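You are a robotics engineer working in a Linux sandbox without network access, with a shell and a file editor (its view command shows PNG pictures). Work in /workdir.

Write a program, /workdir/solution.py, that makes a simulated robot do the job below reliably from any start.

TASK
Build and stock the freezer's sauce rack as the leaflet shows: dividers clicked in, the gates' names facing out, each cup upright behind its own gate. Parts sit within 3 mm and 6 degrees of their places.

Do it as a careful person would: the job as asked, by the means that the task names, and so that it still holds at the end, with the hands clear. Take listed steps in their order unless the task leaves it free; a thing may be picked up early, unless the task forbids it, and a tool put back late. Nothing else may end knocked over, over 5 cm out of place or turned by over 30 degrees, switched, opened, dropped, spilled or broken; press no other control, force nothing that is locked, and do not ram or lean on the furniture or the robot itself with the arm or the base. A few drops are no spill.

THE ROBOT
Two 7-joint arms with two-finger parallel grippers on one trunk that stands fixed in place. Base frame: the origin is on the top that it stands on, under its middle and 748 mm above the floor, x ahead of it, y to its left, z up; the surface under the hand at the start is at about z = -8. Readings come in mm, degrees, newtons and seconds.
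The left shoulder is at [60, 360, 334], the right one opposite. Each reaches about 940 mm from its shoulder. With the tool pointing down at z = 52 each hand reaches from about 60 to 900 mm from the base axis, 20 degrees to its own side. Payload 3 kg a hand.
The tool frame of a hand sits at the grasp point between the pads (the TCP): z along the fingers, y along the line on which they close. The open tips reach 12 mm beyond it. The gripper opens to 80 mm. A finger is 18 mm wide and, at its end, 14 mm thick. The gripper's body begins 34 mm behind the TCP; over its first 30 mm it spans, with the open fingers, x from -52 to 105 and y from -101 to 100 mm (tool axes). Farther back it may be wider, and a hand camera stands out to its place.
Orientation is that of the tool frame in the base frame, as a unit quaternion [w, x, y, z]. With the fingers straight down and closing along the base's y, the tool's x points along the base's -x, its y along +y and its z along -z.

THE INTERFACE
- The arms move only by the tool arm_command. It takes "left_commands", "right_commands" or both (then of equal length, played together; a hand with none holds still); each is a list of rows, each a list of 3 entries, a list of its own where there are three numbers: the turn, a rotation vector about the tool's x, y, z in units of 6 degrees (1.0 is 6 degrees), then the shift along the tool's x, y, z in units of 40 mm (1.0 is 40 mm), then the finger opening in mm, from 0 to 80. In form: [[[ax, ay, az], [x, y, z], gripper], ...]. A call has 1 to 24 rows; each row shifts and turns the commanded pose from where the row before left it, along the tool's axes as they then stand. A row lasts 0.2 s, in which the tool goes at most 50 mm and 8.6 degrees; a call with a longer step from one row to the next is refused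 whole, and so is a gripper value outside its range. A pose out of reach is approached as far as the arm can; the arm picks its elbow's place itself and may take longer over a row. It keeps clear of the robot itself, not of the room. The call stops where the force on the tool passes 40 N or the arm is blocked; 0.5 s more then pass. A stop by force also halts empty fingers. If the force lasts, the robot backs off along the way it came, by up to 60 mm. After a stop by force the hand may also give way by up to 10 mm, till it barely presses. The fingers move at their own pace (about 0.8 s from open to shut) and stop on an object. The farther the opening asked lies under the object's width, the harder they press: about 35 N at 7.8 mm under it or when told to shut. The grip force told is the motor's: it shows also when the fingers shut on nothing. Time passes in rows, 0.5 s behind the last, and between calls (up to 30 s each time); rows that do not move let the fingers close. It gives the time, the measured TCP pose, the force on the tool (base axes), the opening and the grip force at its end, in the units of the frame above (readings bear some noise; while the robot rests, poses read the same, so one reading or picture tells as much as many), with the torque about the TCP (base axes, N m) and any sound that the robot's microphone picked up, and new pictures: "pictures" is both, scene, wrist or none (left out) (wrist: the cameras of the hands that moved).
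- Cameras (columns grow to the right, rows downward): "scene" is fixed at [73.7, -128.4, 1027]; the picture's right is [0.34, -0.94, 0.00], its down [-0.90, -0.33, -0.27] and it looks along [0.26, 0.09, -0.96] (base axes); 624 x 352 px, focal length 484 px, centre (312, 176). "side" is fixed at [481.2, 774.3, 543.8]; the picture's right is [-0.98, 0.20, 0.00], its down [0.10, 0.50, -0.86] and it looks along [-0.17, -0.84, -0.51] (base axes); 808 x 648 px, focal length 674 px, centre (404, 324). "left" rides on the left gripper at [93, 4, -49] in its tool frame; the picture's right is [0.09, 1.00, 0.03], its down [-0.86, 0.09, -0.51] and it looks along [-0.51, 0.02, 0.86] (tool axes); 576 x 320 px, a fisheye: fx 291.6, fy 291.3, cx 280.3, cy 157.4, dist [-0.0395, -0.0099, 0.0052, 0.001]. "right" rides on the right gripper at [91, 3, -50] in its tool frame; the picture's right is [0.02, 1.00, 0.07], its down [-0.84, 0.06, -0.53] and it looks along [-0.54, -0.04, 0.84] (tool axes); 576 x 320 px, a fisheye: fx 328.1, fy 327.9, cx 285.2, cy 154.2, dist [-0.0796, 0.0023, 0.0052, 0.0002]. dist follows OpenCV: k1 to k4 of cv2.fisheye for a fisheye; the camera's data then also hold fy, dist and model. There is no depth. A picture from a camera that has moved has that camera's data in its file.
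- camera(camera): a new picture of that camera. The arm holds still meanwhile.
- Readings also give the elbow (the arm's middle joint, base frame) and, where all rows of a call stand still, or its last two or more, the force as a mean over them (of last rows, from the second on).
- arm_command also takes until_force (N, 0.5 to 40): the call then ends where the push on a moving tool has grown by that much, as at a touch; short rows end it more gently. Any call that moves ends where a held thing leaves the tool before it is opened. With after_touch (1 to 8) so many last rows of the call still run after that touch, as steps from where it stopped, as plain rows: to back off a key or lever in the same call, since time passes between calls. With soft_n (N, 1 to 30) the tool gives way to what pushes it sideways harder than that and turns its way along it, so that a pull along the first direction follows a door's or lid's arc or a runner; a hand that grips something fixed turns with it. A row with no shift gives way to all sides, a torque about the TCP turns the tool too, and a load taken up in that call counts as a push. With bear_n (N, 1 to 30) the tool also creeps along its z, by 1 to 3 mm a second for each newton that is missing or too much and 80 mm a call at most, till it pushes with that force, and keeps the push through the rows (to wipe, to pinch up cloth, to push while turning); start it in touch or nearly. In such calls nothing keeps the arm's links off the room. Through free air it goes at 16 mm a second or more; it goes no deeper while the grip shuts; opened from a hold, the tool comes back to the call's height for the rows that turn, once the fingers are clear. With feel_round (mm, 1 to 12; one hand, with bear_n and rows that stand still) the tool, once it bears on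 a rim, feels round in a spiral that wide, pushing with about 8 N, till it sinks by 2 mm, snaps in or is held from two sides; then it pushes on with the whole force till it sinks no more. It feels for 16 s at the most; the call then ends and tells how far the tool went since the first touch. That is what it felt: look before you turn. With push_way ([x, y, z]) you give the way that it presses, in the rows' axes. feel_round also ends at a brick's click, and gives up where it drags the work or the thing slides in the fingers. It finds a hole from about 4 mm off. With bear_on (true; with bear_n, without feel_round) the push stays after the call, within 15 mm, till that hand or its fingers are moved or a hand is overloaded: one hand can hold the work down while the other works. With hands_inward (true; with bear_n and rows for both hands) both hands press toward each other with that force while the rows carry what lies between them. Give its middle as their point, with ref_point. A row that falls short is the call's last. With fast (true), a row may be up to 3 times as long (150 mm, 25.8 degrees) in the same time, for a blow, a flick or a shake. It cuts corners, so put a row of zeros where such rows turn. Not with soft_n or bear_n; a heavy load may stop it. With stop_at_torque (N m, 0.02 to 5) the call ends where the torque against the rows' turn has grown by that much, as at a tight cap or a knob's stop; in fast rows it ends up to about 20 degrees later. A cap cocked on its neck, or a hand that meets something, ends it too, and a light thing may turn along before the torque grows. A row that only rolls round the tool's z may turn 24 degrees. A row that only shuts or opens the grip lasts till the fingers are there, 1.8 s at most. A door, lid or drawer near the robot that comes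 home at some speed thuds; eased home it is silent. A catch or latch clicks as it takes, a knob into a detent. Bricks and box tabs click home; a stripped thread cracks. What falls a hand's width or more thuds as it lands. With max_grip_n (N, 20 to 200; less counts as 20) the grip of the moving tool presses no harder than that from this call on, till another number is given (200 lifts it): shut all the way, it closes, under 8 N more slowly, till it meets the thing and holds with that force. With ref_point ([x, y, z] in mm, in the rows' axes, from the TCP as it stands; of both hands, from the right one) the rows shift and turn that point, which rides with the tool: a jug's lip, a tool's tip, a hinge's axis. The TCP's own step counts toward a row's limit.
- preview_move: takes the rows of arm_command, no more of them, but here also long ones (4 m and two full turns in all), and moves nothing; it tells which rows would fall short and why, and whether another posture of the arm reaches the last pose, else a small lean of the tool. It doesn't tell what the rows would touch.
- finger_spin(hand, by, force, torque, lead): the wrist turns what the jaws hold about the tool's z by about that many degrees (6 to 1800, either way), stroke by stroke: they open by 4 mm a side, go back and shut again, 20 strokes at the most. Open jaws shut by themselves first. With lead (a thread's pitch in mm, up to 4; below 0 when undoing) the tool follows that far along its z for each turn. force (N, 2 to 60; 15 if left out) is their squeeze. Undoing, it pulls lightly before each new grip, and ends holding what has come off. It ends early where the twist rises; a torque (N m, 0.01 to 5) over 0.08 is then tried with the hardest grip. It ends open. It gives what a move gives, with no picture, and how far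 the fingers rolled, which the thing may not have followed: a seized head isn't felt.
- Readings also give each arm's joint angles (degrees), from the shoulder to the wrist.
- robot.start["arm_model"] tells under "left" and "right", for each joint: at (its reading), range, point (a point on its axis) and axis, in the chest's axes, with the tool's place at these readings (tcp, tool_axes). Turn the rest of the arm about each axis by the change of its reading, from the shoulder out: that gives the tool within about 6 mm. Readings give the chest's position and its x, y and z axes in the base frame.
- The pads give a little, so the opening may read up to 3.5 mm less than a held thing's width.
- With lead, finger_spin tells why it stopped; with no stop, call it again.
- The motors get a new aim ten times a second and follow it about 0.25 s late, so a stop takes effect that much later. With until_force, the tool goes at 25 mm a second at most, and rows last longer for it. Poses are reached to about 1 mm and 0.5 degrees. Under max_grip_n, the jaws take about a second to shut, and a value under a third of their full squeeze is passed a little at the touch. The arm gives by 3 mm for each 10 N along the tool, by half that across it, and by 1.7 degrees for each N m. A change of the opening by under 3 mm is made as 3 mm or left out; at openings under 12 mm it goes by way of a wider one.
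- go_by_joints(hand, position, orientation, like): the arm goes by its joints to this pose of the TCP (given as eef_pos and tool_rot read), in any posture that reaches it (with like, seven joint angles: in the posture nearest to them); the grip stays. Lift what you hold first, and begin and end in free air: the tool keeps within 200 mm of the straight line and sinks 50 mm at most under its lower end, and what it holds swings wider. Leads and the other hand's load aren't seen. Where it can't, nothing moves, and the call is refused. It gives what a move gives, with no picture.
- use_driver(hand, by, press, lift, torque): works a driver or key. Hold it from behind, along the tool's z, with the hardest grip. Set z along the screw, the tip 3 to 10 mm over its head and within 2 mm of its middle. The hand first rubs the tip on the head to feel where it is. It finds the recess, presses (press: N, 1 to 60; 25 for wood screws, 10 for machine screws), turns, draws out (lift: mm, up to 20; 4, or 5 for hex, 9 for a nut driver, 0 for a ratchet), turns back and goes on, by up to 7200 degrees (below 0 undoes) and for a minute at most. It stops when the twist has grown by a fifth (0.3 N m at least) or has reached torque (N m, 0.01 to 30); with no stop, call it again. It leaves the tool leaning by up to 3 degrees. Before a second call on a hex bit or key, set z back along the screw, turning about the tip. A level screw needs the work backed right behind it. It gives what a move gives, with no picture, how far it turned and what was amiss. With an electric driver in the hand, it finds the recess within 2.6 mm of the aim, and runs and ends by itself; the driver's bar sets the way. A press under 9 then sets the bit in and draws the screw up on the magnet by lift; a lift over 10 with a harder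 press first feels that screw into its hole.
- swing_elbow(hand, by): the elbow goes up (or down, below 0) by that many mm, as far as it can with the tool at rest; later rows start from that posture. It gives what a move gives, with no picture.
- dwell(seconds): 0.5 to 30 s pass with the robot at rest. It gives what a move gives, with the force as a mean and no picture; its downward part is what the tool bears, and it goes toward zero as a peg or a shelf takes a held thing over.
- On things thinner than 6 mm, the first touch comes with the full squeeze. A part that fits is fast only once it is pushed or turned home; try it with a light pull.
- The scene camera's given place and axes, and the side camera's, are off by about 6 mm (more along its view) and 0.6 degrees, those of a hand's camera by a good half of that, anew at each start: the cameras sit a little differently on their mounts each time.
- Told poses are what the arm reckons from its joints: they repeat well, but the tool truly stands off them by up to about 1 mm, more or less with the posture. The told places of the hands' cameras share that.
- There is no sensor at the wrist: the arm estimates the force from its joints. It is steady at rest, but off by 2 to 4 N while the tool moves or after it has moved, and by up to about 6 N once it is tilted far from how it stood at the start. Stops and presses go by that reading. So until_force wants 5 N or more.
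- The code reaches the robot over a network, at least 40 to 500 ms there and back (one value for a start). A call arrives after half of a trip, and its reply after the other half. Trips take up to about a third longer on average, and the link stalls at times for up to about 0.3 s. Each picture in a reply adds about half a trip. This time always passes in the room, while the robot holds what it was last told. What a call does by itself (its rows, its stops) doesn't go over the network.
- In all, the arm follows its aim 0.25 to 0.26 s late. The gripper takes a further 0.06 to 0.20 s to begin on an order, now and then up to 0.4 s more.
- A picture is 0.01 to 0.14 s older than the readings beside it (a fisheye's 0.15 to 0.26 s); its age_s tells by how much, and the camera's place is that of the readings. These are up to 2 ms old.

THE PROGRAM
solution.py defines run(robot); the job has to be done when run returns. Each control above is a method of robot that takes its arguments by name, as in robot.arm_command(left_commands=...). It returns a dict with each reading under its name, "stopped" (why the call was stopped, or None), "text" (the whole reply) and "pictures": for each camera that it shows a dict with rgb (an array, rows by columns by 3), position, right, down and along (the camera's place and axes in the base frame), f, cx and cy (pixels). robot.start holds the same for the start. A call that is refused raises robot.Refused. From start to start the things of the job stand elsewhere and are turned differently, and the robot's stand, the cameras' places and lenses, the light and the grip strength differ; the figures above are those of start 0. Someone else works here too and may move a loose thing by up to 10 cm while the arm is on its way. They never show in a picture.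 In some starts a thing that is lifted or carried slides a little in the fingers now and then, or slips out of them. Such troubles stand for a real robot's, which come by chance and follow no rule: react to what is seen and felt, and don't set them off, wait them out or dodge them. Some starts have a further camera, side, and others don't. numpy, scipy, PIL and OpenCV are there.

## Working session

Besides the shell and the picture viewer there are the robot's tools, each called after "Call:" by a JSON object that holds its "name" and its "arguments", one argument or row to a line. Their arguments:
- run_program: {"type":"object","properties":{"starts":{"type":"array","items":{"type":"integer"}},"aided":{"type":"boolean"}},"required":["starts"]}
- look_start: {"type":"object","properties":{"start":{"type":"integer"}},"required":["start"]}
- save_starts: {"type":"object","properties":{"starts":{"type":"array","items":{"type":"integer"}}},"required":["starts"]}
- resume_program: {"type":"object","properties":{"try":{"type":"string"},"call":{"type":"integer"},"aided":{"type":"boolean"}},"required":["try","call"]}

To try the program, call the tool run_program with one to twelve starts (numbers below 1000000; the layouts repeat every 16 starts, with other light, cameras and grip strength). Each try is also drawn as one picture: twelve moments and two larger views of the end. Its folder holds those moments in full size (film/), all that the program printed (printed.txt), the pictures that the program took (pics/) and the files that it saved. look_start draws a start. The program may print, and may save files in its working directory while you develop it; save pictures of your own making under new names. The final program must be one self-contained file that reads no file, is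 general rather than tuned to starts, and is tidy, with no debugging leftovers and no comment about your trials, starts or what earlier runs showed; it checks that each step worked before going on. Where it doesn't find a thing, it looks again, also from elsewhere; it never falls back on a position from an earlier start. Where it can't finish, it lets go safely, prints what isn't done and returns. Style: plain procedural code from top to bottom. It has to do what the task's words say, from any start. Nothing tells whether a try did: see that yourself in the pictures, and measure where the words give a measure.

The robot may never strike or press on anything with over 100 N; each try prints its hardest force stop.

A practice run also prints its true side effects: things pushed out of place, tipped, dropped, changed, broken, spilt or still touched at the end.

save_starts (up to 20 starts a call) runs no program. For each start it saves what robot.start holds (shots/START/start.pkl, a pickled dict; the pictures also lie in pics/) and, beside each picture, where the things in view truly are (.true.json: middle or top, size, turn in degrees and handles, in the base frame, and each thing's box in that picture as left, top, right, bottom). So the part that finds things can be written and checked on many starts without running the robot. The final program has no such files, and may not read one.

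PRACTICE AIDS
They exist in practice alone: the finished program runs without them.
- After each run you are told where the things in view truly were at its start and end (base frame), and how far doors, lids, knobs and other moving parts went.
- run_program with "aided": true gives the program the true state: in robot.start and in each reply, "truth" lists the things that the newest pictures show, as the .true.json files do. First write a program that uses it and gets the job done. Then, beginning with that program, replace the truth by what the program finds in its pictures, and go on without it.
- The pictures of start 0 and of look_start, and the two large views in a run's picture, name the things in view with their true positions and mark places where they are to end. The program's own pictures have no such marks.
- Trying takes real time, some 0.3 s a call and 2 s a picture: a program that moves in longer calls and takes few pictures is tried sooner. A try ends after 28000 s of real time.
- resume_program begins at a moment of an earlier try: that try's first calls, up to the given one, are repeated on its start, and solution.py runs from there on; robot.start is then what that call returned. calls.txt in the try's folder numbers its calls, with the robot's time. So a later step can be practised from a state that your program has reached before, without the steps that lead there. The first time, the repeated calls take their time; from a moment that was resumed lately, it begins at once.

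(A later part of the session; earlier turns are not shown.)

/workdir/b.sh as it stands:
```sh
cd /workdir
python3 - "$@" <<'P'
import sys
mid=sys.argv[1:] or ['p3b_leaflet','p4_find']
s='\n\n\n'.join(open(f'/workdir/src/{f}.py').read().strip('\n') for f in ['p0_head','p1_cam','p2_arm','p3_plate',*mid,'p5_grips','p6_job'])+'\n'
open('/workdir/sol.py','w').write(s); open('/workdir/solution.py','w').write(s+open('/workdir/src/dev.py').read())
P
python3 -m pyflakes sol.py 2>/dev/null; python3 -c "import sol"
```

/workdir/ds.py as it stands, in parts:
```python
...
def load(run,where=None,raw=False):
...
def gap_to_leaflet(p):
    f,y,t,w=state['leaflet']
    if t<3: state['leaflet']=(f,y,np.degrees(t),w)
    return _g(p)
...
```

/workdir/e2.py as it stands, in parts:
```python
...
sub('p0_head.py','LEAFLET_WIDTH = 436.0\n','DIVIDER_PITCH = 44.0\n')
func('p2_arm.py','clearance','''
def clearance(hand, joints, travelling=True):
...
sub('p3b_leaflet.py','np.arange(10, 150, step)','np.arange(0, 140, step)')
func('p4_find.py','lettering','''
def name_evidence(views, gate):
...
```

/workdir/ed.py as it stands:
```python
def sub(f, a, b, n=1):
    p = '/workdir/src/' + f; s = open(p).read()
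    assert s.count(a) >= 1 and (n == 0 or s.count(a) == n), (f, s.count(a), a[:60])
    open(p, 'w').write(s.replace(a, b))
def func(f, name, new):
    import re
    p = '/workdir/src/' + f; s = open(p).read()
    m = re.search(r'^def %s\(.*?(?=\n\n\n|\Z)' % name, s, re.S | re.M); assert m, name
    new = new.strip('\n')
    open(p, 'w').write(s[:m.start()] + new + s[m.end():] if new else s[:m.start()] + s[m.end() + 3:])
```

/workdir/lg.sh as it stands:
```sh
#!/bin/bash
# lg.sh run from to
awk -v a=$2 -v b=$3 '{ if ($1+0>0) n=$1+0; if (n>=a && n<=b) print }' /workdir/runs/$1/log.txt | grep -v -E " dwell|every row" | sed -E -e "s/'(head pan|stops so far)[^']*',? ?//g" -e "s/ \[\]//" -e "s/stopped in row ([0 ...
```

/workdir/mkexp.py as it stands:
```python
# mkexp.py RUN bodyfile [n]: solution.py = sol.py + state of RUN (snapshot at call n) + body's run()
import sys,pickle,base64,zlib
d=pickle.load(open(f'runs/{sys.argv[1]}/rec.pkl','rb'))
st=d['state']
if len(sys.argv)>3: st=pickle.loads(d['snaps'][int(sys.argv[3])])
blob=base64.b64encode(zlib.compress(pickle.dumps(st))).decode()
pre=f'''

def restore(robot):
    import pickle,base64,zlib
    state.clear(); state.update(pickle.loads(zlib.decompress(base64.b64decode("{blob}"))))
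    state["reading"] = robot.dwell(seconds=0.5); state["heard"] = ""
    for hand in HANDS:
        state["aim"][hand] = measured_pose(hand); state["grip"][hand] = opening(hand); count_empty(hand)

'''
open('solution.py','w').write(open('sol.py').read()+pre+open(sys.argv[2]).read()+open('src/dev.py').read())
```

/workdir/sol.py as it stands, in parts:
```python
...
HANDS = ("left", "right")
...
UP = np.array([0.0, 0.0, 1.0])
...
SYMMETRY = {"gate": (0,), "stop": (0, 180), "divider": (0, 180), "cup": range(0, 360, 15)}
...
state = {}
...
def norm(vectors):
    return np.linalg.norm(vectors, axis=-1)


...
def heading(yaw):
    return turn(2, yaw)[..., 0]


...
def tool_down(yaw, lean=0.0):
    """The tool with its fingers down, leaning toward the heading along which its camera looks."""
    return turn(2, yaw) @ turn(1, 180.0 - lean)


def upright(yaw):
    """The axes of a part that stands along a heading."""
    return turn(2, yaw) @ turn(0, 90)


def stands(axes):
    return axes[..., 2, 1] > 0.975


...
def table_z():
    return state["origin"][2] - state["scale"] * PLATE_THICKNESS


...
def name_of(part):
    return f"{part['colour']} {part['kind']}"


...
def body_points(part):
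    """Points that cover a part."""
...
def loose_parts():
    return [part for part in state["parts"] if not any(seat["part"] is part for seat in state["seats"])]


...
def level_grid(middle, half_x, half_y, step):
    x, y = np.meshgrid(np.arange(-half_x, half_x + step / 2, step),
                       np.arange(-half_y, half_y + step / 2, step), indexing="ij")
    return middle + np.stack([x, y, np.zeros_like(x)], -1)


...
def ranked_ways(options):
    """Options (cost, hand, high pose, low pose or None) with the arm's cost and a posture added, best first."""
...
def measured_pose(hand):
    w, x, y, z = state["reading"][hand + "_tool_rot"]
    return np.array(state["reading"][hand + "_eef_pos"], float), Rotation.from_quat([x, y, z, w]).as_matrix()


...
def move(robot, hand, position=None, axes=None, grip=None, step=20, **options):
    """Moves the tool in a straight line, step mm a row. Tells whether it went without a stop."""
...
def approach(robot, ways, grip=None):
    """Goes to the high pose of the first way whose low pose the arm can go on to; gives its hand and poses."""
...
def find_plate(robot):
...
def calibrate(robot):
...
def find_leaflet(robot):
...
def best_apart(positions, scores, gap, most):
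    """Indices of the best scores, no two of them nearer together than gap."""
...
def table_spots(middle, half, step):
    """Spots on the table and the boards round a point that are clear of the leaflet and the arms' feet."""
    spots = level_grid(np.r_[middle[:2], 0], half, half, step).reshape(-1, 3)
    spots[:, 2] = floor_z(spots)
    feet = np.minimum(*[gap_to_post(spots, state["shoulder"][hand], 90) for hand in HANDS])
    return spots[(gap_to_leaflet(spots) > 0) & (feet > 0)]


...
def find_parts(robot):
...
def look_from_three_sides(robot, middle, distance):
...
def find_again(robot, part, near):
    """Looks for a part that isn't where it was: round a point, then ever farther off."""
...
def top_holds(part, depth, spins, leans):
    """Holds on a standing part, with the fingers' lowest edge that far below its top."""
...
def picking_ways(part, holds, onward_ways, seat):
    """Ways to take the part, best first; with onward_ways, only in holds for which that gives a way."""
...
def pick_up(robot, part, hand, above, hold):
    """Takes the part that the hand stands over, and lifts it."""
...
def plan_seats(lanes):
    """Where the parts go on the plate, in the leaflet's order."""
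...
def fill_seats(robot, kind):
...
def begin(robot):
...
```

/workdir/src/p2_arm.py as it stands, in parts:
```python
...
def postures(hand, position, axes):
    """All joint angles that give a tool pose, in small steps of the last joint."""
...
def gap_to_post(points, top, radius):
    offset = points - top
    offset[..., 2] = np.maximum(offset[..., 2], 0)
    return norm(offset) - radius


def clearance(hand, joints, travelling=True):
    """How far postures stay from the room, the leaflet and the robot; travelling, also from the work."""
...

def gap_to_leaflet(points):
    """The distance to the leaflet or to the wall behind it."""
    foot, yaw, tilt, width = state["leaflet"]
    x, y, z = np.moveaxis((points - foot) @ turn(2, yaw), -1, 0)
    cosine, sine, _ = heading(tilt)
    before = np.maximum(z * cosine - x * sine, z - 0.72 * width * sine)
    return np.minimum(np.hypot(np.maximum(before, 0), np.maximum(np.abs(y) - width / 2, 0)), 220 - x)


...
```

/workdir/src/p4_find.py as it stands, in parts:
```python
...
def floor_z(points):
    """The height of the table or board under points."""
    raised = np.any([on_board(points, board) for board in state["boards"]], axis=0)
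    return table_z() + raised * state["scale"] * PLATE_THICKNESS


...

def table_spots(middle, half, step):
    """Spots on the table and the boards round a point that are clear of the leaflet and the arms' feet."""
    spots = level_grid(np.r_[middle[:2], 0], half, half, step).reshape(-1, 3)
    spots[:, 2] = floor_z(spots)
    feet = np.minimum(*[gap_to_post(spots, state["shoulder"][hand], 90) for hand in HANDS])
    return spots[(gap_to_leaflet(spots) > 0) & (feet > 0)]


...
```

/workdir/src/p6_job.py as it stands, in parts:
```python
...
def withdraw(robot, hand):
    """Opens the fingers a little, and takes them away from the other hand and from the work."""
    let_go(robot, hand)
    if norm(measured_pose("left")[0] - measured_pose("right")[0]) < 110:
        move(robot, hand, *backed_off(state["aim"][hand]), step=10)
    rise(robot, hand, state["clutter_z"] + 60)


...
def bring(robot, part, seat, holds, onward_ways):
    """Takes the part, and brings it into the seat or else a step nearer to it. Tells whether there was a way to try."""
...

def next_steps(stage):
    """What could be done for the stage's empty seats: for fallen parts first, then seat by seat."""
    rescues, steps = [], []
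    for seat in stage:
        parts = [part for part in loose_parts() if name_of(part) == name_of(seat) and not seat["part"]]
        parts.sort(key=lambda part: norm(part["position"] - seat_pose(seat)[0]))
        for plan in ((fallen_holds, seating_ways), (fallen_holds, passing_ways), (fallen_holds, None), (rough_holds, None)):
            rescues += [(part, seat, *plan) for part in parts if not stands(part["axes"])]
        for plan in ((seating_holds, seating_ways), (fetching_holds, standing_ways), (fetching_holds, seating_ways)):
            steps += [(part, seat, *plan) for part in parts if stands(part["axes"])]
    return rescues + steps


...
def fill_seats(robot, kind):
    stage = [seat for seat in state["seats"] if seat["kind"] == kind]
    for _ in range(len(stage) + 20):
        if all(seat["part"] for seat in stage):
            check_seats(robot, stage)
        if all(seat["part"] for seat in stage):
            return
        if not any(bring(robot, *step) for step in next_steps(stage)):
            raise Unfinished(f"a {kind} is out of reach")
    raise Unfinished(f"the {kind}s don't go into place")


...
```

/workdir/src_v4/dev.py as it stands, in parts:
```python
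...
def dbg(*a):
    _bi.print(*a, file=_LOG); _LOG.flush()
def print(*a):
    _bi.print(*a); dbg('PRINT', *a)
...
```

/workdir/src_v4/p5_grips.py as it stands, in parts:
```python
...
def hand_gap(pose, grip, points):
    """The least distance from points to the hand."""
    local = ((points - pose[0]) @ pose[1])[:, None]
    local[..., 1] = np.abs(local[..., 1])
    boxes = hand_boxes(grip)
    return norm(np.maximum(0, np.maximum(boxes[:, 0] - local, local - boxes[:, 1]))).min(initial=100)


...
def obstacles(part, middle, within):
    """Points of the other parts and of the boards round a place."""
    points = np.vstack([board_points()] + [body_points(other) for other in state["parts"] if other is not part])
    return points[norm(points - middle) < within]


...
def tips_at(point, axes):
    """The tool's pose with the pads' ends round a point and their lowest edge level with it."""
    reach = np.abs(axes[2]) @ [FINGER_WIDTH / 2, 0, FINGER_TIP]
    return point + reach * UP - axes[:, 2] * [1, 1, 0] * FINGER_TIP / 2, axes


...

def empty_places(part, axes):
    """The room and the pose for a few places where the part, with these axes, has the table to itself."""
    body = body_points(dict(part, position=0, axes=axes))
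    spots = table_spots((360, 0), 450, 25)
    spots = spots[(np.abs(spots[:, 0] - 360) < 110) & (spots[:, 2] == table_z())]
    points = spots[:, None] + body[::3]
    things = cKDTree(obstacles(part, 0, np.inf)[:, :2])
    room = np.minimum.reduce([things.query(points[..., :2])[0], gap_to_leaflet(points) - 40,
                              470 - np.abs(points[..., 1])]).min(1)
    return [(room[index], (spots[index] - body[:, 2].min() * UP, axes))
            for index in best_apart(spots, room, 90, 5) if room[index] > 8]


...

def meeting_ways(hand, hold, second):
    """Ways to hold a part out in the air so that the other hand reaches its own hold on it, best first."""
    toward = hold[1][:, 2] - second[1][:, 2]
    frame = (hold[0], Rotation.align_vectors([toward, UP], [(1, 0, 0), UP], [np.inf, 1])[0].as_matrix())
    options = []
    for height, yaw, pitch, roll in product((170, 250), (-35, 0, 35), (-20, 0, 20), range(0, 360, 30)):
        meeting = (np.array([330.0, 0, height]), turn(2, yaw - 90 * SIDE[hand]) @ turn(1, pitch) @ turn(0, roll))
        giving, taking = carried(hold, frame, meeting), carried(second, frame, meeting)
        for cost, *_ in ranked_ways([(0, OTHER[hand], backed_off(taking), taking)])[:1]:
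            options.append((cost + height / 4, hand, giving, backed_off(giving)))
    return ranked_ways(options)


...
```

View /workdir/v/a.png

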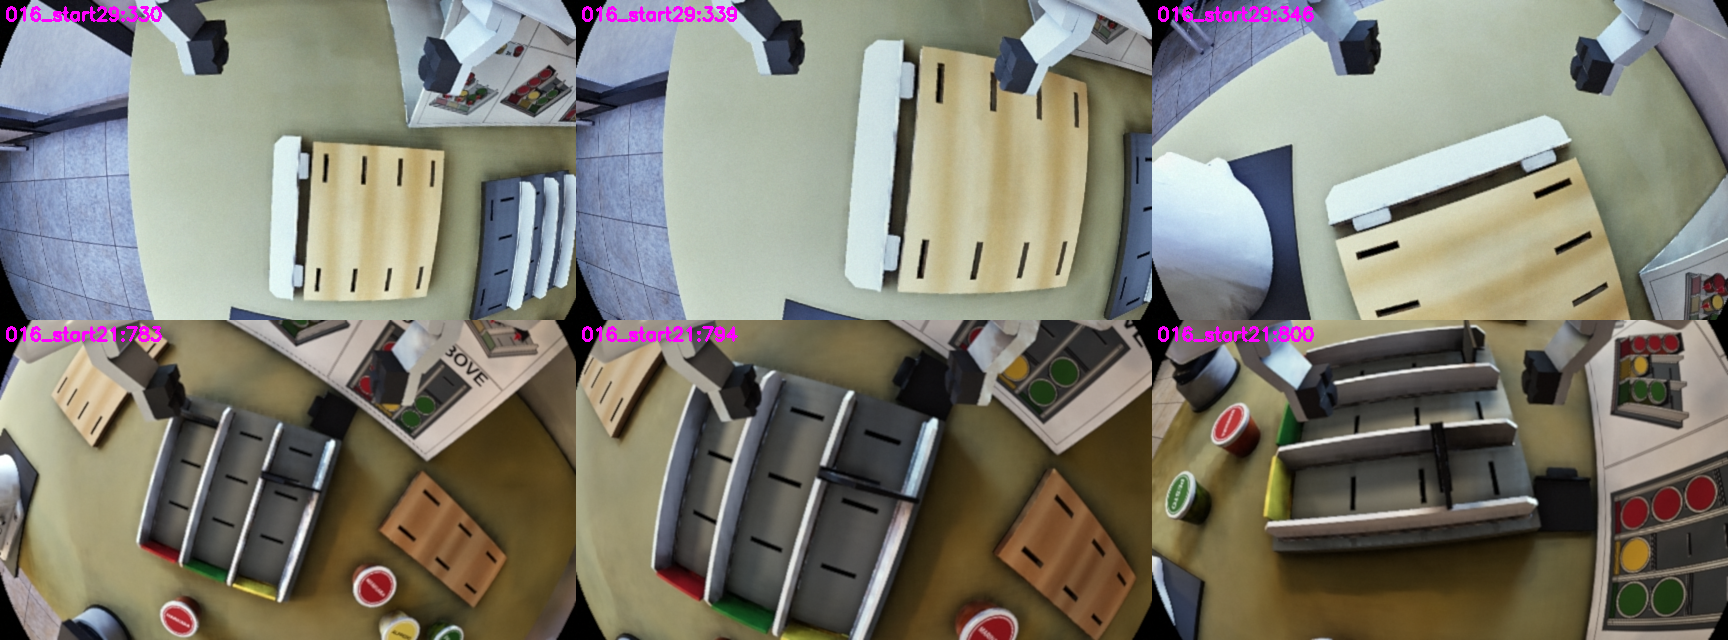

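```bash
cd /workdir && python3 - <<'E'
from ed import *
sub('p5_grips.py','''def meeting_ways(hand, hold, second):''','''def sliding_ways(part):
    """Ways to set the shut fingertips on a lying part, and the shift that then takes it to where there is most room."""
    points = body_points(part)
    things = obstacles(part, 0, np.inf)
    shifts = 40 * heading(np.arange(0, 360, 15))
    rooms = sum(np.sqrt(np.maximum(0, room_round(points + share * shifts[:, None], things))) for share in (0.3, 0.6, 1))
    options = []
    for yaw, lean in product(range(0, 360, 30), (0, 15, -20, -40)):
        position, axes = tips_at(points.mean(0), tool_down(yaw, lean))
        if hand_gap((position, axes), 0, things) > 2:
            above = (np.r_[position[:2], state["clutter_z"] + 35], axes)
            options += [(abs(lean), hand, above, (position, axes)) for hand in HANDS]
    return ranked_ways(options), shifts[rooms.argmax()]


def meeting_ways(hand, hold, second):''')
func('p5_grips.py','empty_places','''
def room_round(points, things):
    """How far sets of points stay, on the table, from things, from the leaflet and from the table's sides."""
    return np.minimum.reduce([cKDTree(things[:, :2]).query(points[..., :2])[0], gap_to_leaflet(points) / 2,
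                              470 - np.abs(points[..., 1])]).min(-1)


def empty_places(part, axes):
    """The room and the pose for a few places where the part, with these axes, has the table to itself."""
    body = body_points(dict(part, position=0, axes=axes))
    spots = table_spots((360, 0), 450, 25)
    spots = spots[(np.abs(spots[:, 0] - 360) < 110) & (spots[:, 2] == table_z()) & (gap_to_leaflet(spots) > 70)]
    room = room_round(spots[:, None] + body[::3], obstacles(part, 0, np.inf))
    return [(room[index], (spots[index] - body[:, 2].min() * UP, axes))
            for index in best_apart(spots, room, 90, 5) if room[index] > 8]
''')
sub('p6_job.py','''def next_steps(stage):''','''def slide_clear(robot, part):
    """Slides a lying part that the fingers can't get round to where they can. Tells whether there was a way to try."""
    ways, shift = sliding_ways(part)
    chosen = approach(robot, ways, 0)
    if not chosen:
        return False
    dbg("BRING", name_of(part), "slide", shift)
    hand, _, touching = chosen
    move(robot, hand, touching[0] - 8 * UP, step=3, until_force=6)
    move(robot, hand, measured_pose(hand)[0] - 2 * UP)
    move(robot, hand, state["aim"][hand][0] + shift, step=3, until_force=15)
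    withdraw(robot, hand)
    find_again(robot, part, touching[0] + shift)
    return True


def next_steps(stage):''')
sub('p6_job.py','''        if not any(bring(robot, *step) for step in next_steps(stage)):
''','''        fallen = [part for part in loose_parts() if part["kind"] == kind and not stands(part["axes"])]
        if not (any(bring(robot, *step) for step in next_steps(stage)) or any(slide_clear(robot, part) for part in fallen)):
''')
E
./b.sh; sed -i 's/; count_empty(hand)//' mkexp.py; python3 - <<'E'
s=open('/workdir/mkexp.py').read()
s=s.replace("blob=base64","f,y,t,w=st['leaflet']\nif t<3: st['leaflet']=(f,y,t*57.2958,w)\nblob=base64")
open('/workdir/mkexp.py','w').write(s)
E
cat > t24.py <<'E'
from ds import *
for run in ('016_start29','016_start21'):
    load(run)
    for p in loose_parts():
        if not stands(p['axes']):
            W,s=sliding_ways(p);print(run,name_of(p),p['position'],len(W),s,W and (W[0][0],W[0][1],W[0][3][0],W[0][3][1][:,2]))
E
python3 t24.py; tail -3 runs/016_start29/calls.txt | cut -c1-150; tail -4 runs/016_start29/log.txt | cut -c1-100;  tail -2 runs/016_start21/calls.txt | cut -c1-150; grep -c . runs/016_start21/calls.txt
```

```text
016_start29 white divider [298.5 386.5   3.9] 58 [-34.6  20.    0. ] (np.float64(31.163006990186407), 'right', array([297.1, 399.6,  16.4]), array([-0.1,  0.2, -1. ]))
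016_start21 black stop [ 479.9 -111.9   -1.3] 0 [-38.6  10.4   0. ] []
345 694.2 s dwell
346 694.4 s camera
347 702.6 s go_by_joints
SEEN ('white divider', 'divider', array([298.53, 386.52,   3.88]), array([-0.15,  0.98, -0.1 ]), np.
PRINT Not done: a divider is out of reach. Not in the rack: white divider, red gate, yellow gate, gr
347 702.6 go_ l park [455.5, 415.6, 376.9] F [0.4, 0.4, -1.3] o 80.1 0.1 q [-8, -28, 0, 140, 0, 68, 
real 580.3195526599884 cpu 117.91931420099999 {'origin': array([222.17, -21.96,  12.64]), 'yaw': np.
837 1418.0 s arm_command
838 1420.8 s go_by_joints
838
```

```bash
cd /workdir && python3 - <<'E'
from ed import *
func('p5_grips.py','room_round','''
def room_round(points, things):
    """How far sets of points on the table stay from things, from the leaflet, the arms' feet and the table's sides."""
    return np.minimum.reduce([cKDTree(things[:, :2]).query(points[..., :2])[0], gap_to_leaflet(points) / 2,
                              gap_to_feet(points) / 2, 470 - np.abs(points[..., 1])]).min(-1)
''')
func('p4_find.py','table_spots','''
def table_spots(middle, half, step):
    """Spots on the table and the boards round a point that are clear of the leaflet and the arms' feet."""
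    spots = level_grid(np.r_[middle[:2], 0], half, half, step).reshape(-1, 3)
    spots[:, 2] = floor_z(spots)
    return spots[(gap_to_leaflet(spots) > 0) & (gap_to_feet(spots) > 0)]
''')
sub('p2_arm.py','''def gap_to_leaflet(points):''','''def gap_to_feet(points):
    return np.minimum(*[gap_to_post(points, state["shoulder"][hand], 90) for hand in HANDS])


def gap_to_leaflet(points):''')
E
./b.sh; cat >> t24.py <<'E'
pts=body_points(p:=[p for p in loose_parts() if not stands(p['axes'])][0]);th=obstacles(p,0,np.inf);print(gap_to_leaflet(pts.mean(0)),state['leaflet'])
for lean in (0,10,20,-10,-20,-30):
    o=[]
    for yaw in range(0,360,30):
        ps=tips_at(pts.mean(0),tool_down(yaw,lean));o.append('%.0f/%s'%(hand_gap(ps,0,th),'%.0f'%max([clearance(h,J,False).max() if len(J:=postures(h,*ps)) else -99 for h in HANDS])))
    print(lean,*o)
E
python3 t24.py
```

```text
016_start29 white divider [298.5 386.5   3.9] 58 [-28.3  28.3   0. ] (np.float64(31.163006990186407), 'right', array([297.1, 399.6,  16.4]), array([-0.1,  0.2, -1. ]))
016_start21 black stop [ 479.9 -111.9   -1.3] 0 [-38.6  10.4   0. ] []
11.807244503083366 (array([506. , -47.3,   0. ]), np.float64(-5.964950423863257), np.float64(60.17734426178174), np.int64(437))
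0 12/-1 6/-24 6/-36 6/-36 6/-36 6/-24 12/-24 6/-24 6/-36 6/-36 6/-36 6/-13
10 2/1 0/-16 3/-36 3/-36 8/-36 12/-24 19/-24 12/-32 6/-36 3/-36 1/-32 0/-8
20 0/4 0/-12 0/-36 0/-36 11/-36 15/-32 18/-32 17/-36 6/-36 0/-36 0/-27 0/-6
-10 19/-15 12/-32 6/-36 3/-36 4/-32 3/-24 5/-24 3/-24 3/-36 3/-36 8/-36 12/-22
-20 18/-28 17/-36 6/-36 0/-36 0/-27 0/-14 0/-19 0/-12 0/-36 0/-36 11/-36 15/-32
-30 18/-34 17/-36 6/-36 0/-36 0/-23 0/-4 0/1 0/-10 0/-35 0/-36 15/-36 15/-36
```

```bash
cd /workdir && sed -i 's/shifts = 40 \* heading/shifts = 30 * heading/' src/p5_grips.py && ./b.sh && cat > v/body1.py <<'E'
def run(robot):
    restore(robot)
    fill_seats(robot, "divider")
E
python3 mkexp.py 016_start29 v/body1.py
```

```text
(no output)
```

Call:
{"name": "resume_program", "arguments": {
  "try": "016_start29",
  "call": 347,
  "aided": true
}}

```text
start 29: the program crashed; ended at 703 s after 0 calls; force stops 2, the hardest at 44 N; side effects: none; picture: runs/018_start29/film.png
truly, at the start (base frame, mm): red marinara gate middle [533.0, -256.0, 24.0], turned -73.0 degrees; black back stop middle [453.0, -198.0, 32.0], turned 107.0 degrees; red marinara cup middle [357.0, -162.0, 19.0], turned 115.0 degrees; red marinara cup middle [129.0, -168.0, 19.0], turned -101.0 degrees; red marinara cup middle [421.0, -363.0, 19.0], turned -67.0 degrees; yellow alfredo gate middle [557.0, -332.0, 24.0], turned 107.0 degrees; black back stop middle [476.0, -274.0, 32.0], turned -73.0 degrees; yellow alfredo cup middle [305.0, -416.0, 19.0], turned -82.0 degrees; green pesto gate middle [510.0, -180.0, 24.0], turned -76.0 degrees; black back stop middle [500.0, -350.0, 32.0], turned 110.0 degrees; green pesto cup middle [178.0, -307.0, 19.0], turned 140.0 degrees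; green pesto cup middle [368.0, -277.0, 19.0], turned -83.0 degrees; white divider middle [301.0, 356.0, 24.0], turned 98.0 degrees; white divider middle [308.0, 311.0, 24.0], turned 98.0 degrees; white divider middle [314.0, 265.0, 24.0], turned 98.0 degrees; white divider middle [321.0, 220.0, 24.0], turned 98.0 degrees
truly, at the end (base frame, mm): red marinara gate middle [533.0, -256.0, 24.0], turned -73.0 degrees; black back stop middle [453.0, -198.0, 32.0], turned 107.0 degrees; red marinara cup middle [357.0, -162.0, 19.0], turned 115.0 degrees; red marinara cup middle [129.0, -168.0, 19.0], turned -101.0 degrees; red marinara cup middle [421.0, -363.0, 19.0], turned -67.0 degrees; yellow alfredo gate middle [557.0, -332.0, 24.0], turned 107.0 degrees; black back stop middle [476.0, -274.0, 32.0], turned -73.0 degrees; yellow alfredo cup middle [305.0, -416.0, 19.0], turned -82.0 degrees; green pesto gate middle [510.0, -180.0, 24.0], turned -76.0 degrees; black back stop middle [500.0, -350.0, 32.0], turned 110.0 degrees; green pesto cup middle [178.0, -307.0, 19.0], turned 140.0 degrees; green pesto cup middle [368.0, -277.0, 19.0], turned -83.0 degrees; white divider middle [297.0, 397.0, 2.0], turned -81.0 degrees; white divider middle [308.0, 35.0, 23.0], turned 105.0 degrees; white divider middle [325.0, -29.0, 23.0], turned 105.0 degrees; white divider middle [342.0, -92.0, 23.0], turned 105.0 degrees
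Traceback (most recent call last):
  File "solution.py", line 1768, in run
    spy = _Spy(robot); t0 = _tm.time(); c0 = _tm.process_time()
  File "solution.py", line 1730, in __init__
    s.r = robot; s.start = robot.start; s.Refused = robot.Refused; s.n = 0; s.rec = []; s.snaps = {}; s.done = set(); s.rng = np.random.default_rng(int(robot.start['pictures']['left']['rgb'].sum()))
                                                                                                                                                        ~~~~~~~~~~~~~~~~~~~~~~~^^^^^^^^
KeyError: 'left'
```

```bash
cd /workdir && sed -i "s/default_rng(int(robot.start\['pictures'\]\['left'\]\['rgb'\].sum()))/default_rng(sum(int(p['rgb'].sum()) for p in robot.start['pictures'].values()))/" src/dev.py && python3 mkexp.py 016_start29 v/body1.py && grep -c "default_rng(sum" solution.py
```

```text
1
```

Call:
{"name": "resume_program", "arguments": {
  "try": "016_start29",
  "call": 347,
  "aided": true
}}

```text
start 29: the program ran to its end; ended at 866 s after 72 calls; force stops 0; side effects: none; picture: runs/019_start29/film.png
truly, at the start (base frame, mm): red marinara gate middle [533.0, -256.0, 24.0], turned -73.0 degrees; black back stop middle [453.0, -198.0, 32.0], turned 107.0 degrees; red marinara cup middle [357.0, -162.0, 19.0], turned 115.0 degrees; red marinara cup middle [129.0, -168.0, 19.0], turned -101.0 degrees; red marinara cup middle [421.0, -363.0, 19.0], turned -67.0 degrees; yellow alfredo gate middle [557.0, -332.0, 24.0], turned 107.0 degrees; black back stop middle [476.0, -274.0, 32.0], turned -73.0 degrees; yellow alfredo cup middle [305.0, -416.0, 19.0], turned -82.0 degrees; green pesto gate middle [510.0, -180.0, 24.0], turned -76.0 degrees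; black back stop middle [500.0, -350.0, 32.0], turned 110.0 degrees; green pesto cup middle [178.0, -307.0, 19.0], turned 140.0 degrees; green pesto cup middle [368.0, -277.0, 19.0], turned -83.0 degrees; white divider middle [301.0, 356.0, 24.0], turned 98.0 degrees; white divider middle [308.0, 311.0, 24.0], turned 98.0 degrees; white divider middle [314.0, 265.0, 24.0], turned 98.0 degrees; white divider middle [321.0, 220.0, 24.0], turned 98.0 degrees
truly, at the end (base frame, mm): red marinara gate middle [533.0, -256.0, 24.0], turned -73.0 degrees; black back stop middle [453.0, -198.0, 32.0], turned 107.0 degrees; red marinara cup middle [357.0, -162.0, 19.0], turned 115.0 degrees; red marinara cup middle [129.0, -168.0, 19.0], turned -101.0 degrees; red marinara cup middle [421.0, -363.0, 19.0], turned -67.0 degrees; yellow alfredo gate middle [557.0, -332.0, 24.0], turned 107.0 degrees; black back stop middle [476.0, -274.0, 32.0], turned -73.0 degrees; yellow alfredo cup middle [305.0, -416.0, 19.0], turned -82.0 degrees; green pesto gate middle [510.0, -180.0, 24.0], turned -76.0 degrees; black back stop middle [500.0, -350.0, 32.0], turned 110.0 degrees; green pesto cup middle [178.0, -307.0, 19.0], turned 140.0 degrees; green pesto cup middle [368.0, -277.0, 19.0], turned -83.0 degrees; white divider middle [291.0, 98.0, 23.0], turned -75.0 degrees; white divider middle [308.0, 35.0, 23.0], turned 105.0 degrees; white divider middle [325.0, -29.0, 23.0], turned 105.0 degrees; white divider middle [342.0, -92.0, 23.0], turned 105.0 degrees
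```

```bash
cd /workdir && python3 ev.py 019_start29 0 999; W=130 ./lg.sh 019_start29 0 14
```

```text
5 white divider slide [-21.21  21.21   0.  ] S25(wd 0.87 t96/96 e1) S34(wd 0.93 t96/96 e1)
36 white divider fall pass l pick37 o40.3 hand44 o3.9 set54 snap follow68
2 706.2 arm r approach [455.7,-415.6,376.8] F [-2.2,1.4,1.9] o 0.0 31.1 
3 709.5 go_ r approach [432.9,146.6,129.6] F [-1.3,0.6,1.0] o 0.0 30.7 
4 711.4 go_ r approach [296.9,399.8,103.0] F [-3.2,0.9,3.2] o 0.0 31.0 
BRING white divider slide [-21.21  21.21   0.  ]
6 717.2 arm r slide_clear [296.9,399.4,31.2] F [-1.2,0.7,2.5] o 0.0 30.7 
7 719.3 arm r slide_clear [298.3,399.4,18.9] F [-1.7,0.7,3.9] o 0.0 32.0 ["TOUCH
8 720.3 arm r slide_clear [297.4,399.7,18.8] F [-1.6,0.8,5.6] o 0.0 31.6 
9 723.2 arm r slide_clear [277.2,420.4,18.6] F [0.8,1.4,3.8] o 0.0 31.7 
10 724.4 arm r let_go [277.2,420.4,18.6] F [0.3,2.0,3.5] o 11.8 0.1 
11 726.7 arm r rise [276.6,419.8,127.4] F [-1.1,0.6,1.5] o 12.0 0.1 
12 729.7 go_ r park [430.3,79.7,203.5] F [-0.5,3.0,-0.4] o 12.0 0.0 
13 732.7 go_ r park [455.6,-415.5,377.5] F [-1.1,2.1,0.6] o 12.0 0.0 
14 733.7 arm l approach [455.5,415.6,376.8] F [1.0,0.4,-0.8] o 80.1 0.0 
```

```bash
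cd /workdir && cat > v/body2.py <<'E'


def cupviews(robot, mid, d):
    return look_from_three_sides(robot, np.r_[mid[:2], table_z() + 15], d)
def run(robot):
    begin(robot); find_leaflet(robot); find_plate(robot); calibrate(robot)
    state["seats"] = plan_seats([("red", 3), ("yellow", 1), ("green", 2)]); find_parts(robot)
    for colour in ("yellow", "green", "red"):
        for part in [p for p in state["parts"] if name_of(p) == colour + " cup"]:
            chosen = approach(robot, picking_ways(part, top_holds(part, 16, SYMMETRY["cup"], (-45, -52)), None, None))
            if not chosen: continue
            try:
                pick_up(robot, part, *chosen)
                hand = chosen[0]
                opts = [(-room, hand, (np.r_[g[0][:2], 125], tool_down(yaw, 35)), (np.r_[g[0][:2], table_z() + 75], tool_down(yaw, 35))) for room, g in empty_places(part, upright(0)) for yaw in range(0, 360, 30)]
                _, _, low = approach(robot, ranked_ways(opts))
                move(robot, hand, low[0], step=5, until_force=8); state["held"] = None; move(robot, hand, grip=80); withdraw(robot, hand)
            except Lost as l:
                withdraw(robot, l.args[0]); low = measured_pose(l.args[0])
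            cupviews(robot, low[0], 330)
            known = [p["position"] for p in state["parts"] if p is not part]
            T = [t for r in robot.rec[-3:] for t in r["truth"] if t["name"].startswith(colour) and t["name"].endswith("cup") and min(norm((k - t["centre"])[:2]) for k in known) > 15]
            if T:
                cupviews(robot, np.array(T[0]["centre"]), 210)
                dbg("CUPCASE", colour, [i for i, p in enumerate(state["parts"]) if p is part][0], [r["n"] for r in robot.rec[-6:]], T[0]["centre"], T[0]["tilt"])
                part["position"] = np.array(T[0]["centre"]) + 20 * UP
            break
E
cat sol.py v/body2.py src/dev.py > solution.py
```

```text
(no output)
```

Call:
{"name": "run_program", "arguments": {
  "starts": [16,18,21,23,25,29],
  "aided": true
}}

```text
start 16: the program ran to its end; ended at 399 s after 241 calls; force stops 0; side effects: none; picture: runs/020_start16/film.png
truly, at the start (base frame, mm): red marinara gate middle [513.0, -260.0, 18.0], turned 101.0 degrees; black back stop middle [502.0, -182.0, 25.0], turned 98.0 degrees; red marinara cup middle [375.0, -282.0, 13.0], turned -88.0 degrees; red marinara cup middle [352.0, -171.0, 13.0], turned -93.0 degrees; red marinara cup middle [376.0, -367.0, 13.0], turned -75.0 degrees; yellow alfredo gate middle [444.0, -190.0, 18.0], turned -82.0 degrees; black back stop middle [455.0, -268.0, 25.0], turned -78.0 degrees; yellow alfredo cup middle [230.0, -278.0, 13.0], turned -10.0 degrees; green pesto gate middle [524.0, -338.0, 18.0], turned 98.0 degrees; black back stop middle [465.0, -346.0, 25.0], turned -82.0 degrees; green pesto cup middle [311.0, -407.0, 13.0], turned -111.0 degrees; green pesto cup middle [195.0, -156.0, 13.0],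 turned 93.0 degrees; white divider middle [316.0, 314.0, 17.0], turned 92.0 degrees; white divider middle [317.0, 269.0, 17.0], turned 92.0 degrees; white divider middle [319.0, 224.0, 17.0], turned 92.0 degrees; white divider middle [320.0, 178.0, 17.0], turned 91.0 degrees
truly, at the end (base frame, mm): red marinara gate middle [513.0, -260.0, 18.0], turned 101.0 degrees; black back stop middle [502.0, -182.0, 25.0], turned 98.0 degrees; red marinara cup middle [375.0, -282.0, 13.0], turned -88.0 degrees; red marinara cup middle [352.0, -171.0, 13.0], turned -93.0 degrees; red marinara cup middle [353.0, 420.0, 16.0], turned 174.0 degrees; yellow alfredo gate middle [444.0, -190.0, 18.0], turned -82.0 degrees; black back stop middle [455.0, -268.0, 25.0], turned -78.0 degrees; yellow alfredo cup middle [248.0, -262.0, 16.0], turned 141.0 degrees; green pesto gate middle [524.0, -338.0, 18.0], turned 98.0 degrees; black back stop middle [465.0, -346.0, 25.0], turned -82.0 degrees; green pesto cup middle [311.0, -395.0, 13.0], turned 39.0 degrees; green pesto cup middle [195.0, -156.0, 13.0], turned 93.0 degrees; white divider middle [316.0, 314.0, 17.0], turned 92.0 degrees; white divider middle [317.0, 269.0, 17.0], turned 92.0 degrees; white divider middle [319.0, 224.0, 17.0], turned 92.0 degrees; white divider middle [320.0, 178.0, 17.0], turned 91.0 degrees

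start 18: the program ran to its end; ended at 344 s after 225 calls; force stops 0; side effects: none; picture: runs/020_start18/film.png
truly, at the start (base frame, mm): red marinara gate middle [465.0, -225.0, 23.0], turned -77.0 degrees; black back stop middle [521.0, -211.0, 30.0], turned -77.0 degrees; red marinara cup middle [280.0, -287.0, 18.0], turned -70.0 degrees; red marinara cup middle [354.0, -168.0, 18.0], turned 26.0 degrees; red marinara cup middle [223.0, -248.0, 18.0], turned -97.0 degrees; yellow alfredo gate middle [503.0, -138.0, 23.0], turned -76.0 degrees; black back stop middle [448.0, -151.0, 30.0], turned 103.0 degrees; yellow alfredo cup middle [132.0, -147.0, 18.0], turned -71.0 degrees; green pesto gate middle [483.0, -299.0, 23.0], turned -77.0 degrees; black back stop middle [538.0, -285.0, 30.0], turned 103.0 degrees; green pesto cup middle [137.0, -72.0, 18.0], turned -104.0 degrees; green pesto cup middle [256.0, -125.0, 18.0], turned -101.0 degrees; white divider middle [267.0, 379.0, 23.0], turned 103.0 degrees; white divider middle [276.0, 337.0, 23.0], turned 102.0 degrees; white divider middle [286.0, 294.0, 23.0], turned 103.0 degrees; white divider middle [296.0, 251.0, 23.0], turned 103.0 degrees
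truly, at the end (base frame, mm): red marinara gate middle [465.0, -225.0, 23.0], turned -77.0 degrees; black back stop middle [521.0, -211.0, 30.0], turned -77.0 degrees; red marinara cup middle [327.0, -381.0, 18.0], turned 88.0 degrees; red marinara cup middle [354.0, -168.0, 18.0], turned 26.0 degrees; red marinara cup middle [223.0, -248.0, 18.0], turned -97.0 degrees; yellow alfredo gate middle [503.0, -138.0, 23.0], turned -76.0 degrees; black back stop middle [448.0, -151.0, 30.0], turned 103.0 degrees; yellow alfredo cup middle [383.0, -338.0, 18.0], turned 134.0 degrees; green pesto gate middle [483.0, -299.0, 23.0], turned -77.0 degrees; black back stop middle [538.0, -285.0, 30.0], turned 103.0 degrees; green pesto cup middle [495.0, -426.0, 18.0], turned 99.0 degrees; green pesto cup middle [256.0, -125.0, 18.0], turned -101.0 degrees; white divider middle [267.0, 379.0, 23.0], turned 103.0 degrees; white divider middle [276.0, 337.0, 23.0], turned 102.0 degrees; white divider middle [286.0, 294.0, 23.0], turned 103.0 degrees; white divider middle [296.0, 251.0, 23.0], turned 103.0 degrees

start 21: the program ran to its end; ended at 350 s after 228 calls; force stops 0; side effects: none; picture: runs/020_start21/film.png
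truly, at the start (base frame, mm): red marinara gate middle [405.0, -292.0, 18.0], turned -96.0 degrees; black back stop middle [462.0, -298.0, 25.0], turned -96.0 degrees; red marinara cup middle [156.0, -102.0, 13.0], turned -82.0 degrees; red marinara cup middle [330.0, -283.0, 13.0], turned -103.0 degrees; red marinara cup middle [175.0, -453.0, 13.0], turned -165.0 degrees; yellow alfredo gate middle [389.0, -442.0, 18.0], turned 84.0 degrees; black back stop middle [397.0, -367.0, 25.0], turned 84.0 degrees; yellow alfredo cup middle [289.0, -360.0, 13.0], turned -89.0 degrees; green pesto gate middle [445.0, -448.0, 18.0], turned -96.0 degrees; black back stop middle [454.0, -373.0, 25.0], turned 84.0 degrees; green pesto cup middle [117.0, -188.0, 13.0], turned -88.0 degrees; green pesto cup middle [306.0, -446.0, 13.0], turned -111.0 degrees; white divider middle [384.0, 279.0, 18.0], turned 83.0 degrees; white divider middle [379.0, 236.0, 18.0], turned 83.0 degrees; white divider middle [374.0, 193.0, 18.0], turned 83.0 degrees; white divider middle [369.0, 149.0, 18.0], turned 83.0 degrees
truly, at the end (base frame, mm): red marinara gate middle [405.0, -292.0, 18.0], turned -96.0 degrees; black back stop middle [462.0, -298.0, 25.0], turned -96.0 degrees; red marinara cup middle [111.0, -57.0, 13.0], turned -83.0 degrees; red marinara cup middle [330.0, -283.0, 13.0], turned -103.0 degrees; red marinara cup middle [189.0, 74.0, 13.0], turned 44.0 degrees; yellow alfredo gate middle [389.0, -442.0, 18.0], turned 84.0 degrees; black back stop middle [397.0, -367.0, 25.0], turned 84.0 degrees; yellow alfredo cup middle [437.0, 330.0, 13.0], turned -57.0 degrees; green pesto gate middle [445.0, -448.0, 18.0], turned -96.0 degrees; black back stop middle [454.0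, -373.0, 25.0], turned 84.0 degrees; green pesto cup middle [338.0, 380.0, 17.0], turned 89.0 degrees; green pesto cup middle [306.0, -446.0, 13.0], turned -111.0 degrees; white divider middle [384.0, 279.0, 18.0], turned 83.0 degrees; white divider middle [379.0, 236.0, 18.0], turned 83.0 degrees; white divider middle [374.0, 193.0, 18.0], turned 83.0 degrees; white divider middle [369.0, 149.0, 18.0], turned 83.0 degrees

start 23: the program ran to its end; ended at 385 s after 231 calls; force stops 0; side effects: none; picture: runs/020_start23/film.png
truly, at the start (base frame, mm): red marinara gate middle [428.0, -341.0, 18.0], turned 97.0 degrees; black back stop middle [476.0, -260.0, 25.0], turned 97.0 degrees; red marinara cup middle [288.0, -259.0, 14.0], turned -80.0 degrees; red marinara cup middle [236.0, -359.0, 14.0], turned -83.0 degrees; red marinara cup middle [150.0, -478.0, 14.0], turned 105.0 degrees; yellow alfredo gate middle [493.0, -409.0, 18.0], turned 97.0 degrees; black back stop middle [484.0, -334.0, 25.0], turned 97.0 degrees; yellow alfredo cup middle [284.0, -458.0, 14.0], turned 23.0 degrees; green pesto gate middle [420.0, -266.0, 18.0], turned -83.0 degrees; black back stop middle [437.0, -415.0, 25.0], turned 97.0 degrees; green pesto cup middle [342.0, -359.0, 14.0], turned -93.0 degrees; green pesto cup middle [198.0, -275.0, 14.0], turned -106.0 degrees; white divider middle [305.0, 277.0, 18.0], turned 91.0 degrees; white divider middle [306.0, 234.0, 18.0], turned 91.0 degrees; white divider middle [307.0, 191.0, 18.0], turned 91.0 degrees; white divider middle [307.0, 148.0, 18.0], turned 91.0 degrees
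truly, at the end (base frame, mm): red marinara gate middle [428.0, -341.0, 18.0], turned 97.0 degrees; black back stop middle [476.0, -260.0, 25.0], turned 97.0 degrees; red marinara cup middle [288.0, -259.0, 14.0], turned -80.0 degrees; red marinara cup middle [236.0, -359.0, 14.0], turned -83.0 degrees; red marinara cup middle [389.0, 487.0, 14.0], turned -145.0 degrees; yellow alfredo gate middle [493.0, -409.0, 18.0], turned 97.0 degrees; black back stop middle [484.0, -334.0, 25.0], turned 97.0 degrees; yellow alfredo cup middle [439.0, 322.0, 14.0], turned -150.0 degrees; green pesto gate middle [420.0, -266.0, 18.0], turned -83.0 degrees; black back stop middle [437.0, -415.0, 25.0], turned 97.0 degrees; green pesto cup middle [342.0, -359.0, 14.0], turned -93.0 degrees; green pesto cup middle [311.0, 334.0, 14.0], turned 94.0 degrees; white divider middle [305.0, 277.0, 18.0], turned 91.0 degrees; white divider middle [306.0, 234.0, 18.0], turned 91.0 degrees; white divider middle [307.0, 191.0, 18.0], turned 91.0 degrees; white divider middle [307.0, 148.0, 18.0], turned 91.0 degrees

start 25: the program ran to its end; ended at 401 s after 234 calls; force stops 0; side effects: none; picture: runs/020_start25/film.png
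truly, at the start (base frame, mm): red marinara gate middle [479.0, -176.0, 24.0], turned -83.0 degrees; black back stop middle [440.0, -340.0, 31.0], turned -87.0 degrees; red marinara cup middle [337.0, -266.0, 19.0], turned 36.0 degrees; red marinara cup middle [333.0, -191.0, 19.0], turned -119.0 degrees; red marinara cup middle [299.0, -400.0, 19.0], turned -156.0 degrees; yellow alfredo gate middle [430.0, -262.0, 24.0], turned -86.0 degrees; black back stop middle [420.0, -183.0, 31.0], turned -83.0 degrees; yellow alfredo cup middle [197.0, -332.0, 19.0], turned -91.0 degrees; green pesto gate middle [489.0, -254.0, 24.0], turned -82.0 degrees; black back stop middle [499.0, -333.0, 31.0], turned 97.0 degrees; green pesto cup middle [263.0, -213.0, 19.0], turned -56.0 degrees; green pesto cup middle [170.0, -114.0, 19.0], turned -83.0 degrees; white divider middle [396.0, 371.0, 23.0], turned 73.0 degrees; white divider middle [382.0, 327.0, 23.0], turned 73.0 degrees; white divider middle [368.0, 284.0, 23.0], turned 73.0 degrees; white divider middle [355.0, 240.0, 23.0], turned 73.0 degrees
truly, at the end (base frame, mm): red marinara gate middle [479.0, -176.0, 24.0], turned -83.0 degrees; black back stop middle [440.0, -340.0, 31.0], turned -87.0 degrees; red marinara cup middle [337.0, -266.0, 19.0], turned 36.0 degrees; red marinara cup middle [319.0, -189.0, 22.0], turned -60.0 degrees; red marinara cup middle [299.0, -400.0, 19.0], turned -156.0 degrees; yellow alfredo gate middle [430.0, -262.0, 24.0], turned -86.0 degrees; black back stop middle [420.0, -183.0, 31.0], turned -83.0 degrees; yellow alfredo cup middle [168.0, 181.0, 19.0], turned 60.0 degrees; green pesto gate middle [489.0, -254.0, 24.0], turned -82.0 degrees; black back stop middle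 [499.0, -333.0, 31.0], turned 97.0 degrees; green pesto cup middle [263.0, -213.0, 19.0], turned -56.0 degrees; green pesto cup middle [279.0, 130.0, 19.0], turned 26.0 degrees; white divider middle [396.0, 371.0, 23.0], turned 73.0 degrees; white divider middle [382.0, 327.0, 23.0], turned 73.0 degrees; white divider middle [368.0, 284.0, 23.0], turned 73.0 degrees; white divider middle [355.0, 240.0, 23.0], turned 73.0 degrees

start 29: the program ran to its end; ended at 424 s after 235 calls; force stops 0; side effects: none; picture: runs/020_start29/film.png
truly, at the start (base frame, mm): red marinara gate middle [533.0, -256.0, 24.0], turned -73.0 degrees; black back stop middle [453.0, -198.0, 32.0], turned 107.0 degrees; red marinara cup middle [357.0, -162.0, 19.0], turned 115.0 degrees; red marinara cup middle [129.0, -168.0, 19.0], turned -101.0 degrees; red marinara cup middle [421.0, -363.0, 19.0], turned -67.0 degrees; yellow alfredo gate middle [557.0, -332.0, 24.0], turned 107.0 degrees; black back stop middle [476.0, -274.0, 32.0], turned -73.0 degrees; yellow alfredo cup middle [305.0, -416.0, 19.0], turned -82.0 degrees; green pesto gate middle [510.0, -180.0, 24.0], turned -76.0 degrees; black back stop middle [500.0, -350.0, 32.0], turned 110.0 degrees; green pesto cup middle [178.0, -307.0, 19.0], turned 140.0 degrees; green pesto cup middle [368.0, -277.0, 19.0], turned -83.0 degrees; white divider middle [301.0, 356.0, 24.0], turned 98.0 degrees; white divider middle [308.0, 311.0, 24.0], turned 98.0 degrees; white divider middle [314.0, 265.0, 24.0], turned 98.0 degrees; white divider middle [321.0, 220.0, 24.0], turned 98.0 degrees
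truly, at the end (base frame, mm): red marinara gate middle [533.0, -256.0, 24.0], turned -73.0 degrees; black back stop middle [453.0, -198.0, 32.0], turned 107.0 degrees; red marinara cup middle [357.0, -162.0, 19.0], turned 115.0 degrees; red marinara cup middle [331.0, -399.0, 23.0], turned 10.0 degrees; red marinara cup middle [421.0, -363.0, 19.0], turned -67.0 degrees; yellow alfredo gate middle [557.0, -332.0, 24.0], turned 107.0 degrees; black back stop middle [476.0, -274.0, 32.0], turned -73.0 degrees; yellow alfredo cup middle [226.0, -195.0, 23.0], turned 23.0 degrees; green pesto gate middle [510.0, -180.0, 24.0], turned -76.0 degrees; black back stop middle [500.0, -350.0, 32.0], turned 110.0 degrees; green pesto cup middle [226.0, -365.0, 19.0], turned -73.0 degrees; green pesto cup middle [368.0, -277.0, 19.0], turned -83.0 degrees; white divider middle [301.0, 356.0, 24.0], turned 98.0 degrees; white divider middle [308.0, 311.0, 24.0], turned 98.0 degrees; white divider middle [314.0, 265.0, 24.0], turned 98.0 degrees; white divider middle [321.0, 220.0, 24.0], turned 98.0 degrees
```

```bash
cd /workdir && grep CUPCASE runs/020*/log.txt | cut -c10-
```

```text
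start16/log.txt:CUPCASE yellow 10 [127, 132, 136, 141, 146, 149] [248.0, -262.0, 16.0] 81
start16/log.txt:CUPCASE green 14 [174, 180, 186, 189, 192, 197] [311.0, -395.0, 13.0] 180
start16/log.txt:CUPCASE red 11 [224, 227, 230, 233, 236, 239] [353.0, 420.0, 16.0] 81
start18/log.txt:CUPCASE yellow 10 [126, 129, 132, 135, 138, 141] [383.0, -338.0, 18.0] 180
start18/log.txt:CUPCASE green 14 [163, 166, 169, 172, 175, 178] [495.0, -426.0, 18.0] 180
start18/log.txt:CUPCASE red 11 [201, 207, 214, 218, 221, 224] [327.0, -381.0, 18.0] 180
start21/log.txt:CUPCASE yellow 10 [125, 128, 131, 134, 137, 140] [437.0, 330.0, 13.0] 180
start21/log.txt:CUPCASE green 14 [163, 166, 170, 173, 176, 179] [338.0, 380.0, 17.0] 81
start21/log.txt:CUPCASE red 11 [205, 209, 213, 218, 222, 228] [111.0, -57.0, 13.0] 0
start23/log.txt:CUPCASE yellow 10 [127, 130, 133, 136, 139, 142] [439.0, 322.0, 14.0] 180
start23/log.txt:CUPCASE green 14 [168, 172, 176, 179, 184, 189] [311.0, 334.0, 14.0] 180
start23/log.txt:CUPCASE red 11 [216, 219, 222, 225, 228, 231] [389.0, 487.0, 14.0] 0
start25/log.txt:CUPCASE yellow 10 [125, 130, 133, 138, 143, 146] [168.0, 181.0, 19.0] 0
start25/log.txt:CUPCASE green 14 [171, 176, 179, 184, 189, 192] [279.0, 130.0, 19.0] 180
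start25/log.txt:CUPCASE red 11 [215, 218, 221, 226, 231, 234] [319.0, -189.0, 22.0] 81
start29/log.txt:CUPCASE yellow 10 [126, 131, 135, 140, 145, 148] [226.0, -195.0, 23.0] 80
start29/log.txt:CUPCASE green 14 [173, 176, 180, 183, 188, 192] [226.0, -365.0, 19.0] 0
start29/log.txt:CUPCASE red 11 [217, 220, 223, 226, 229, 232] [331.0, -399.0, 23.0] 81
```

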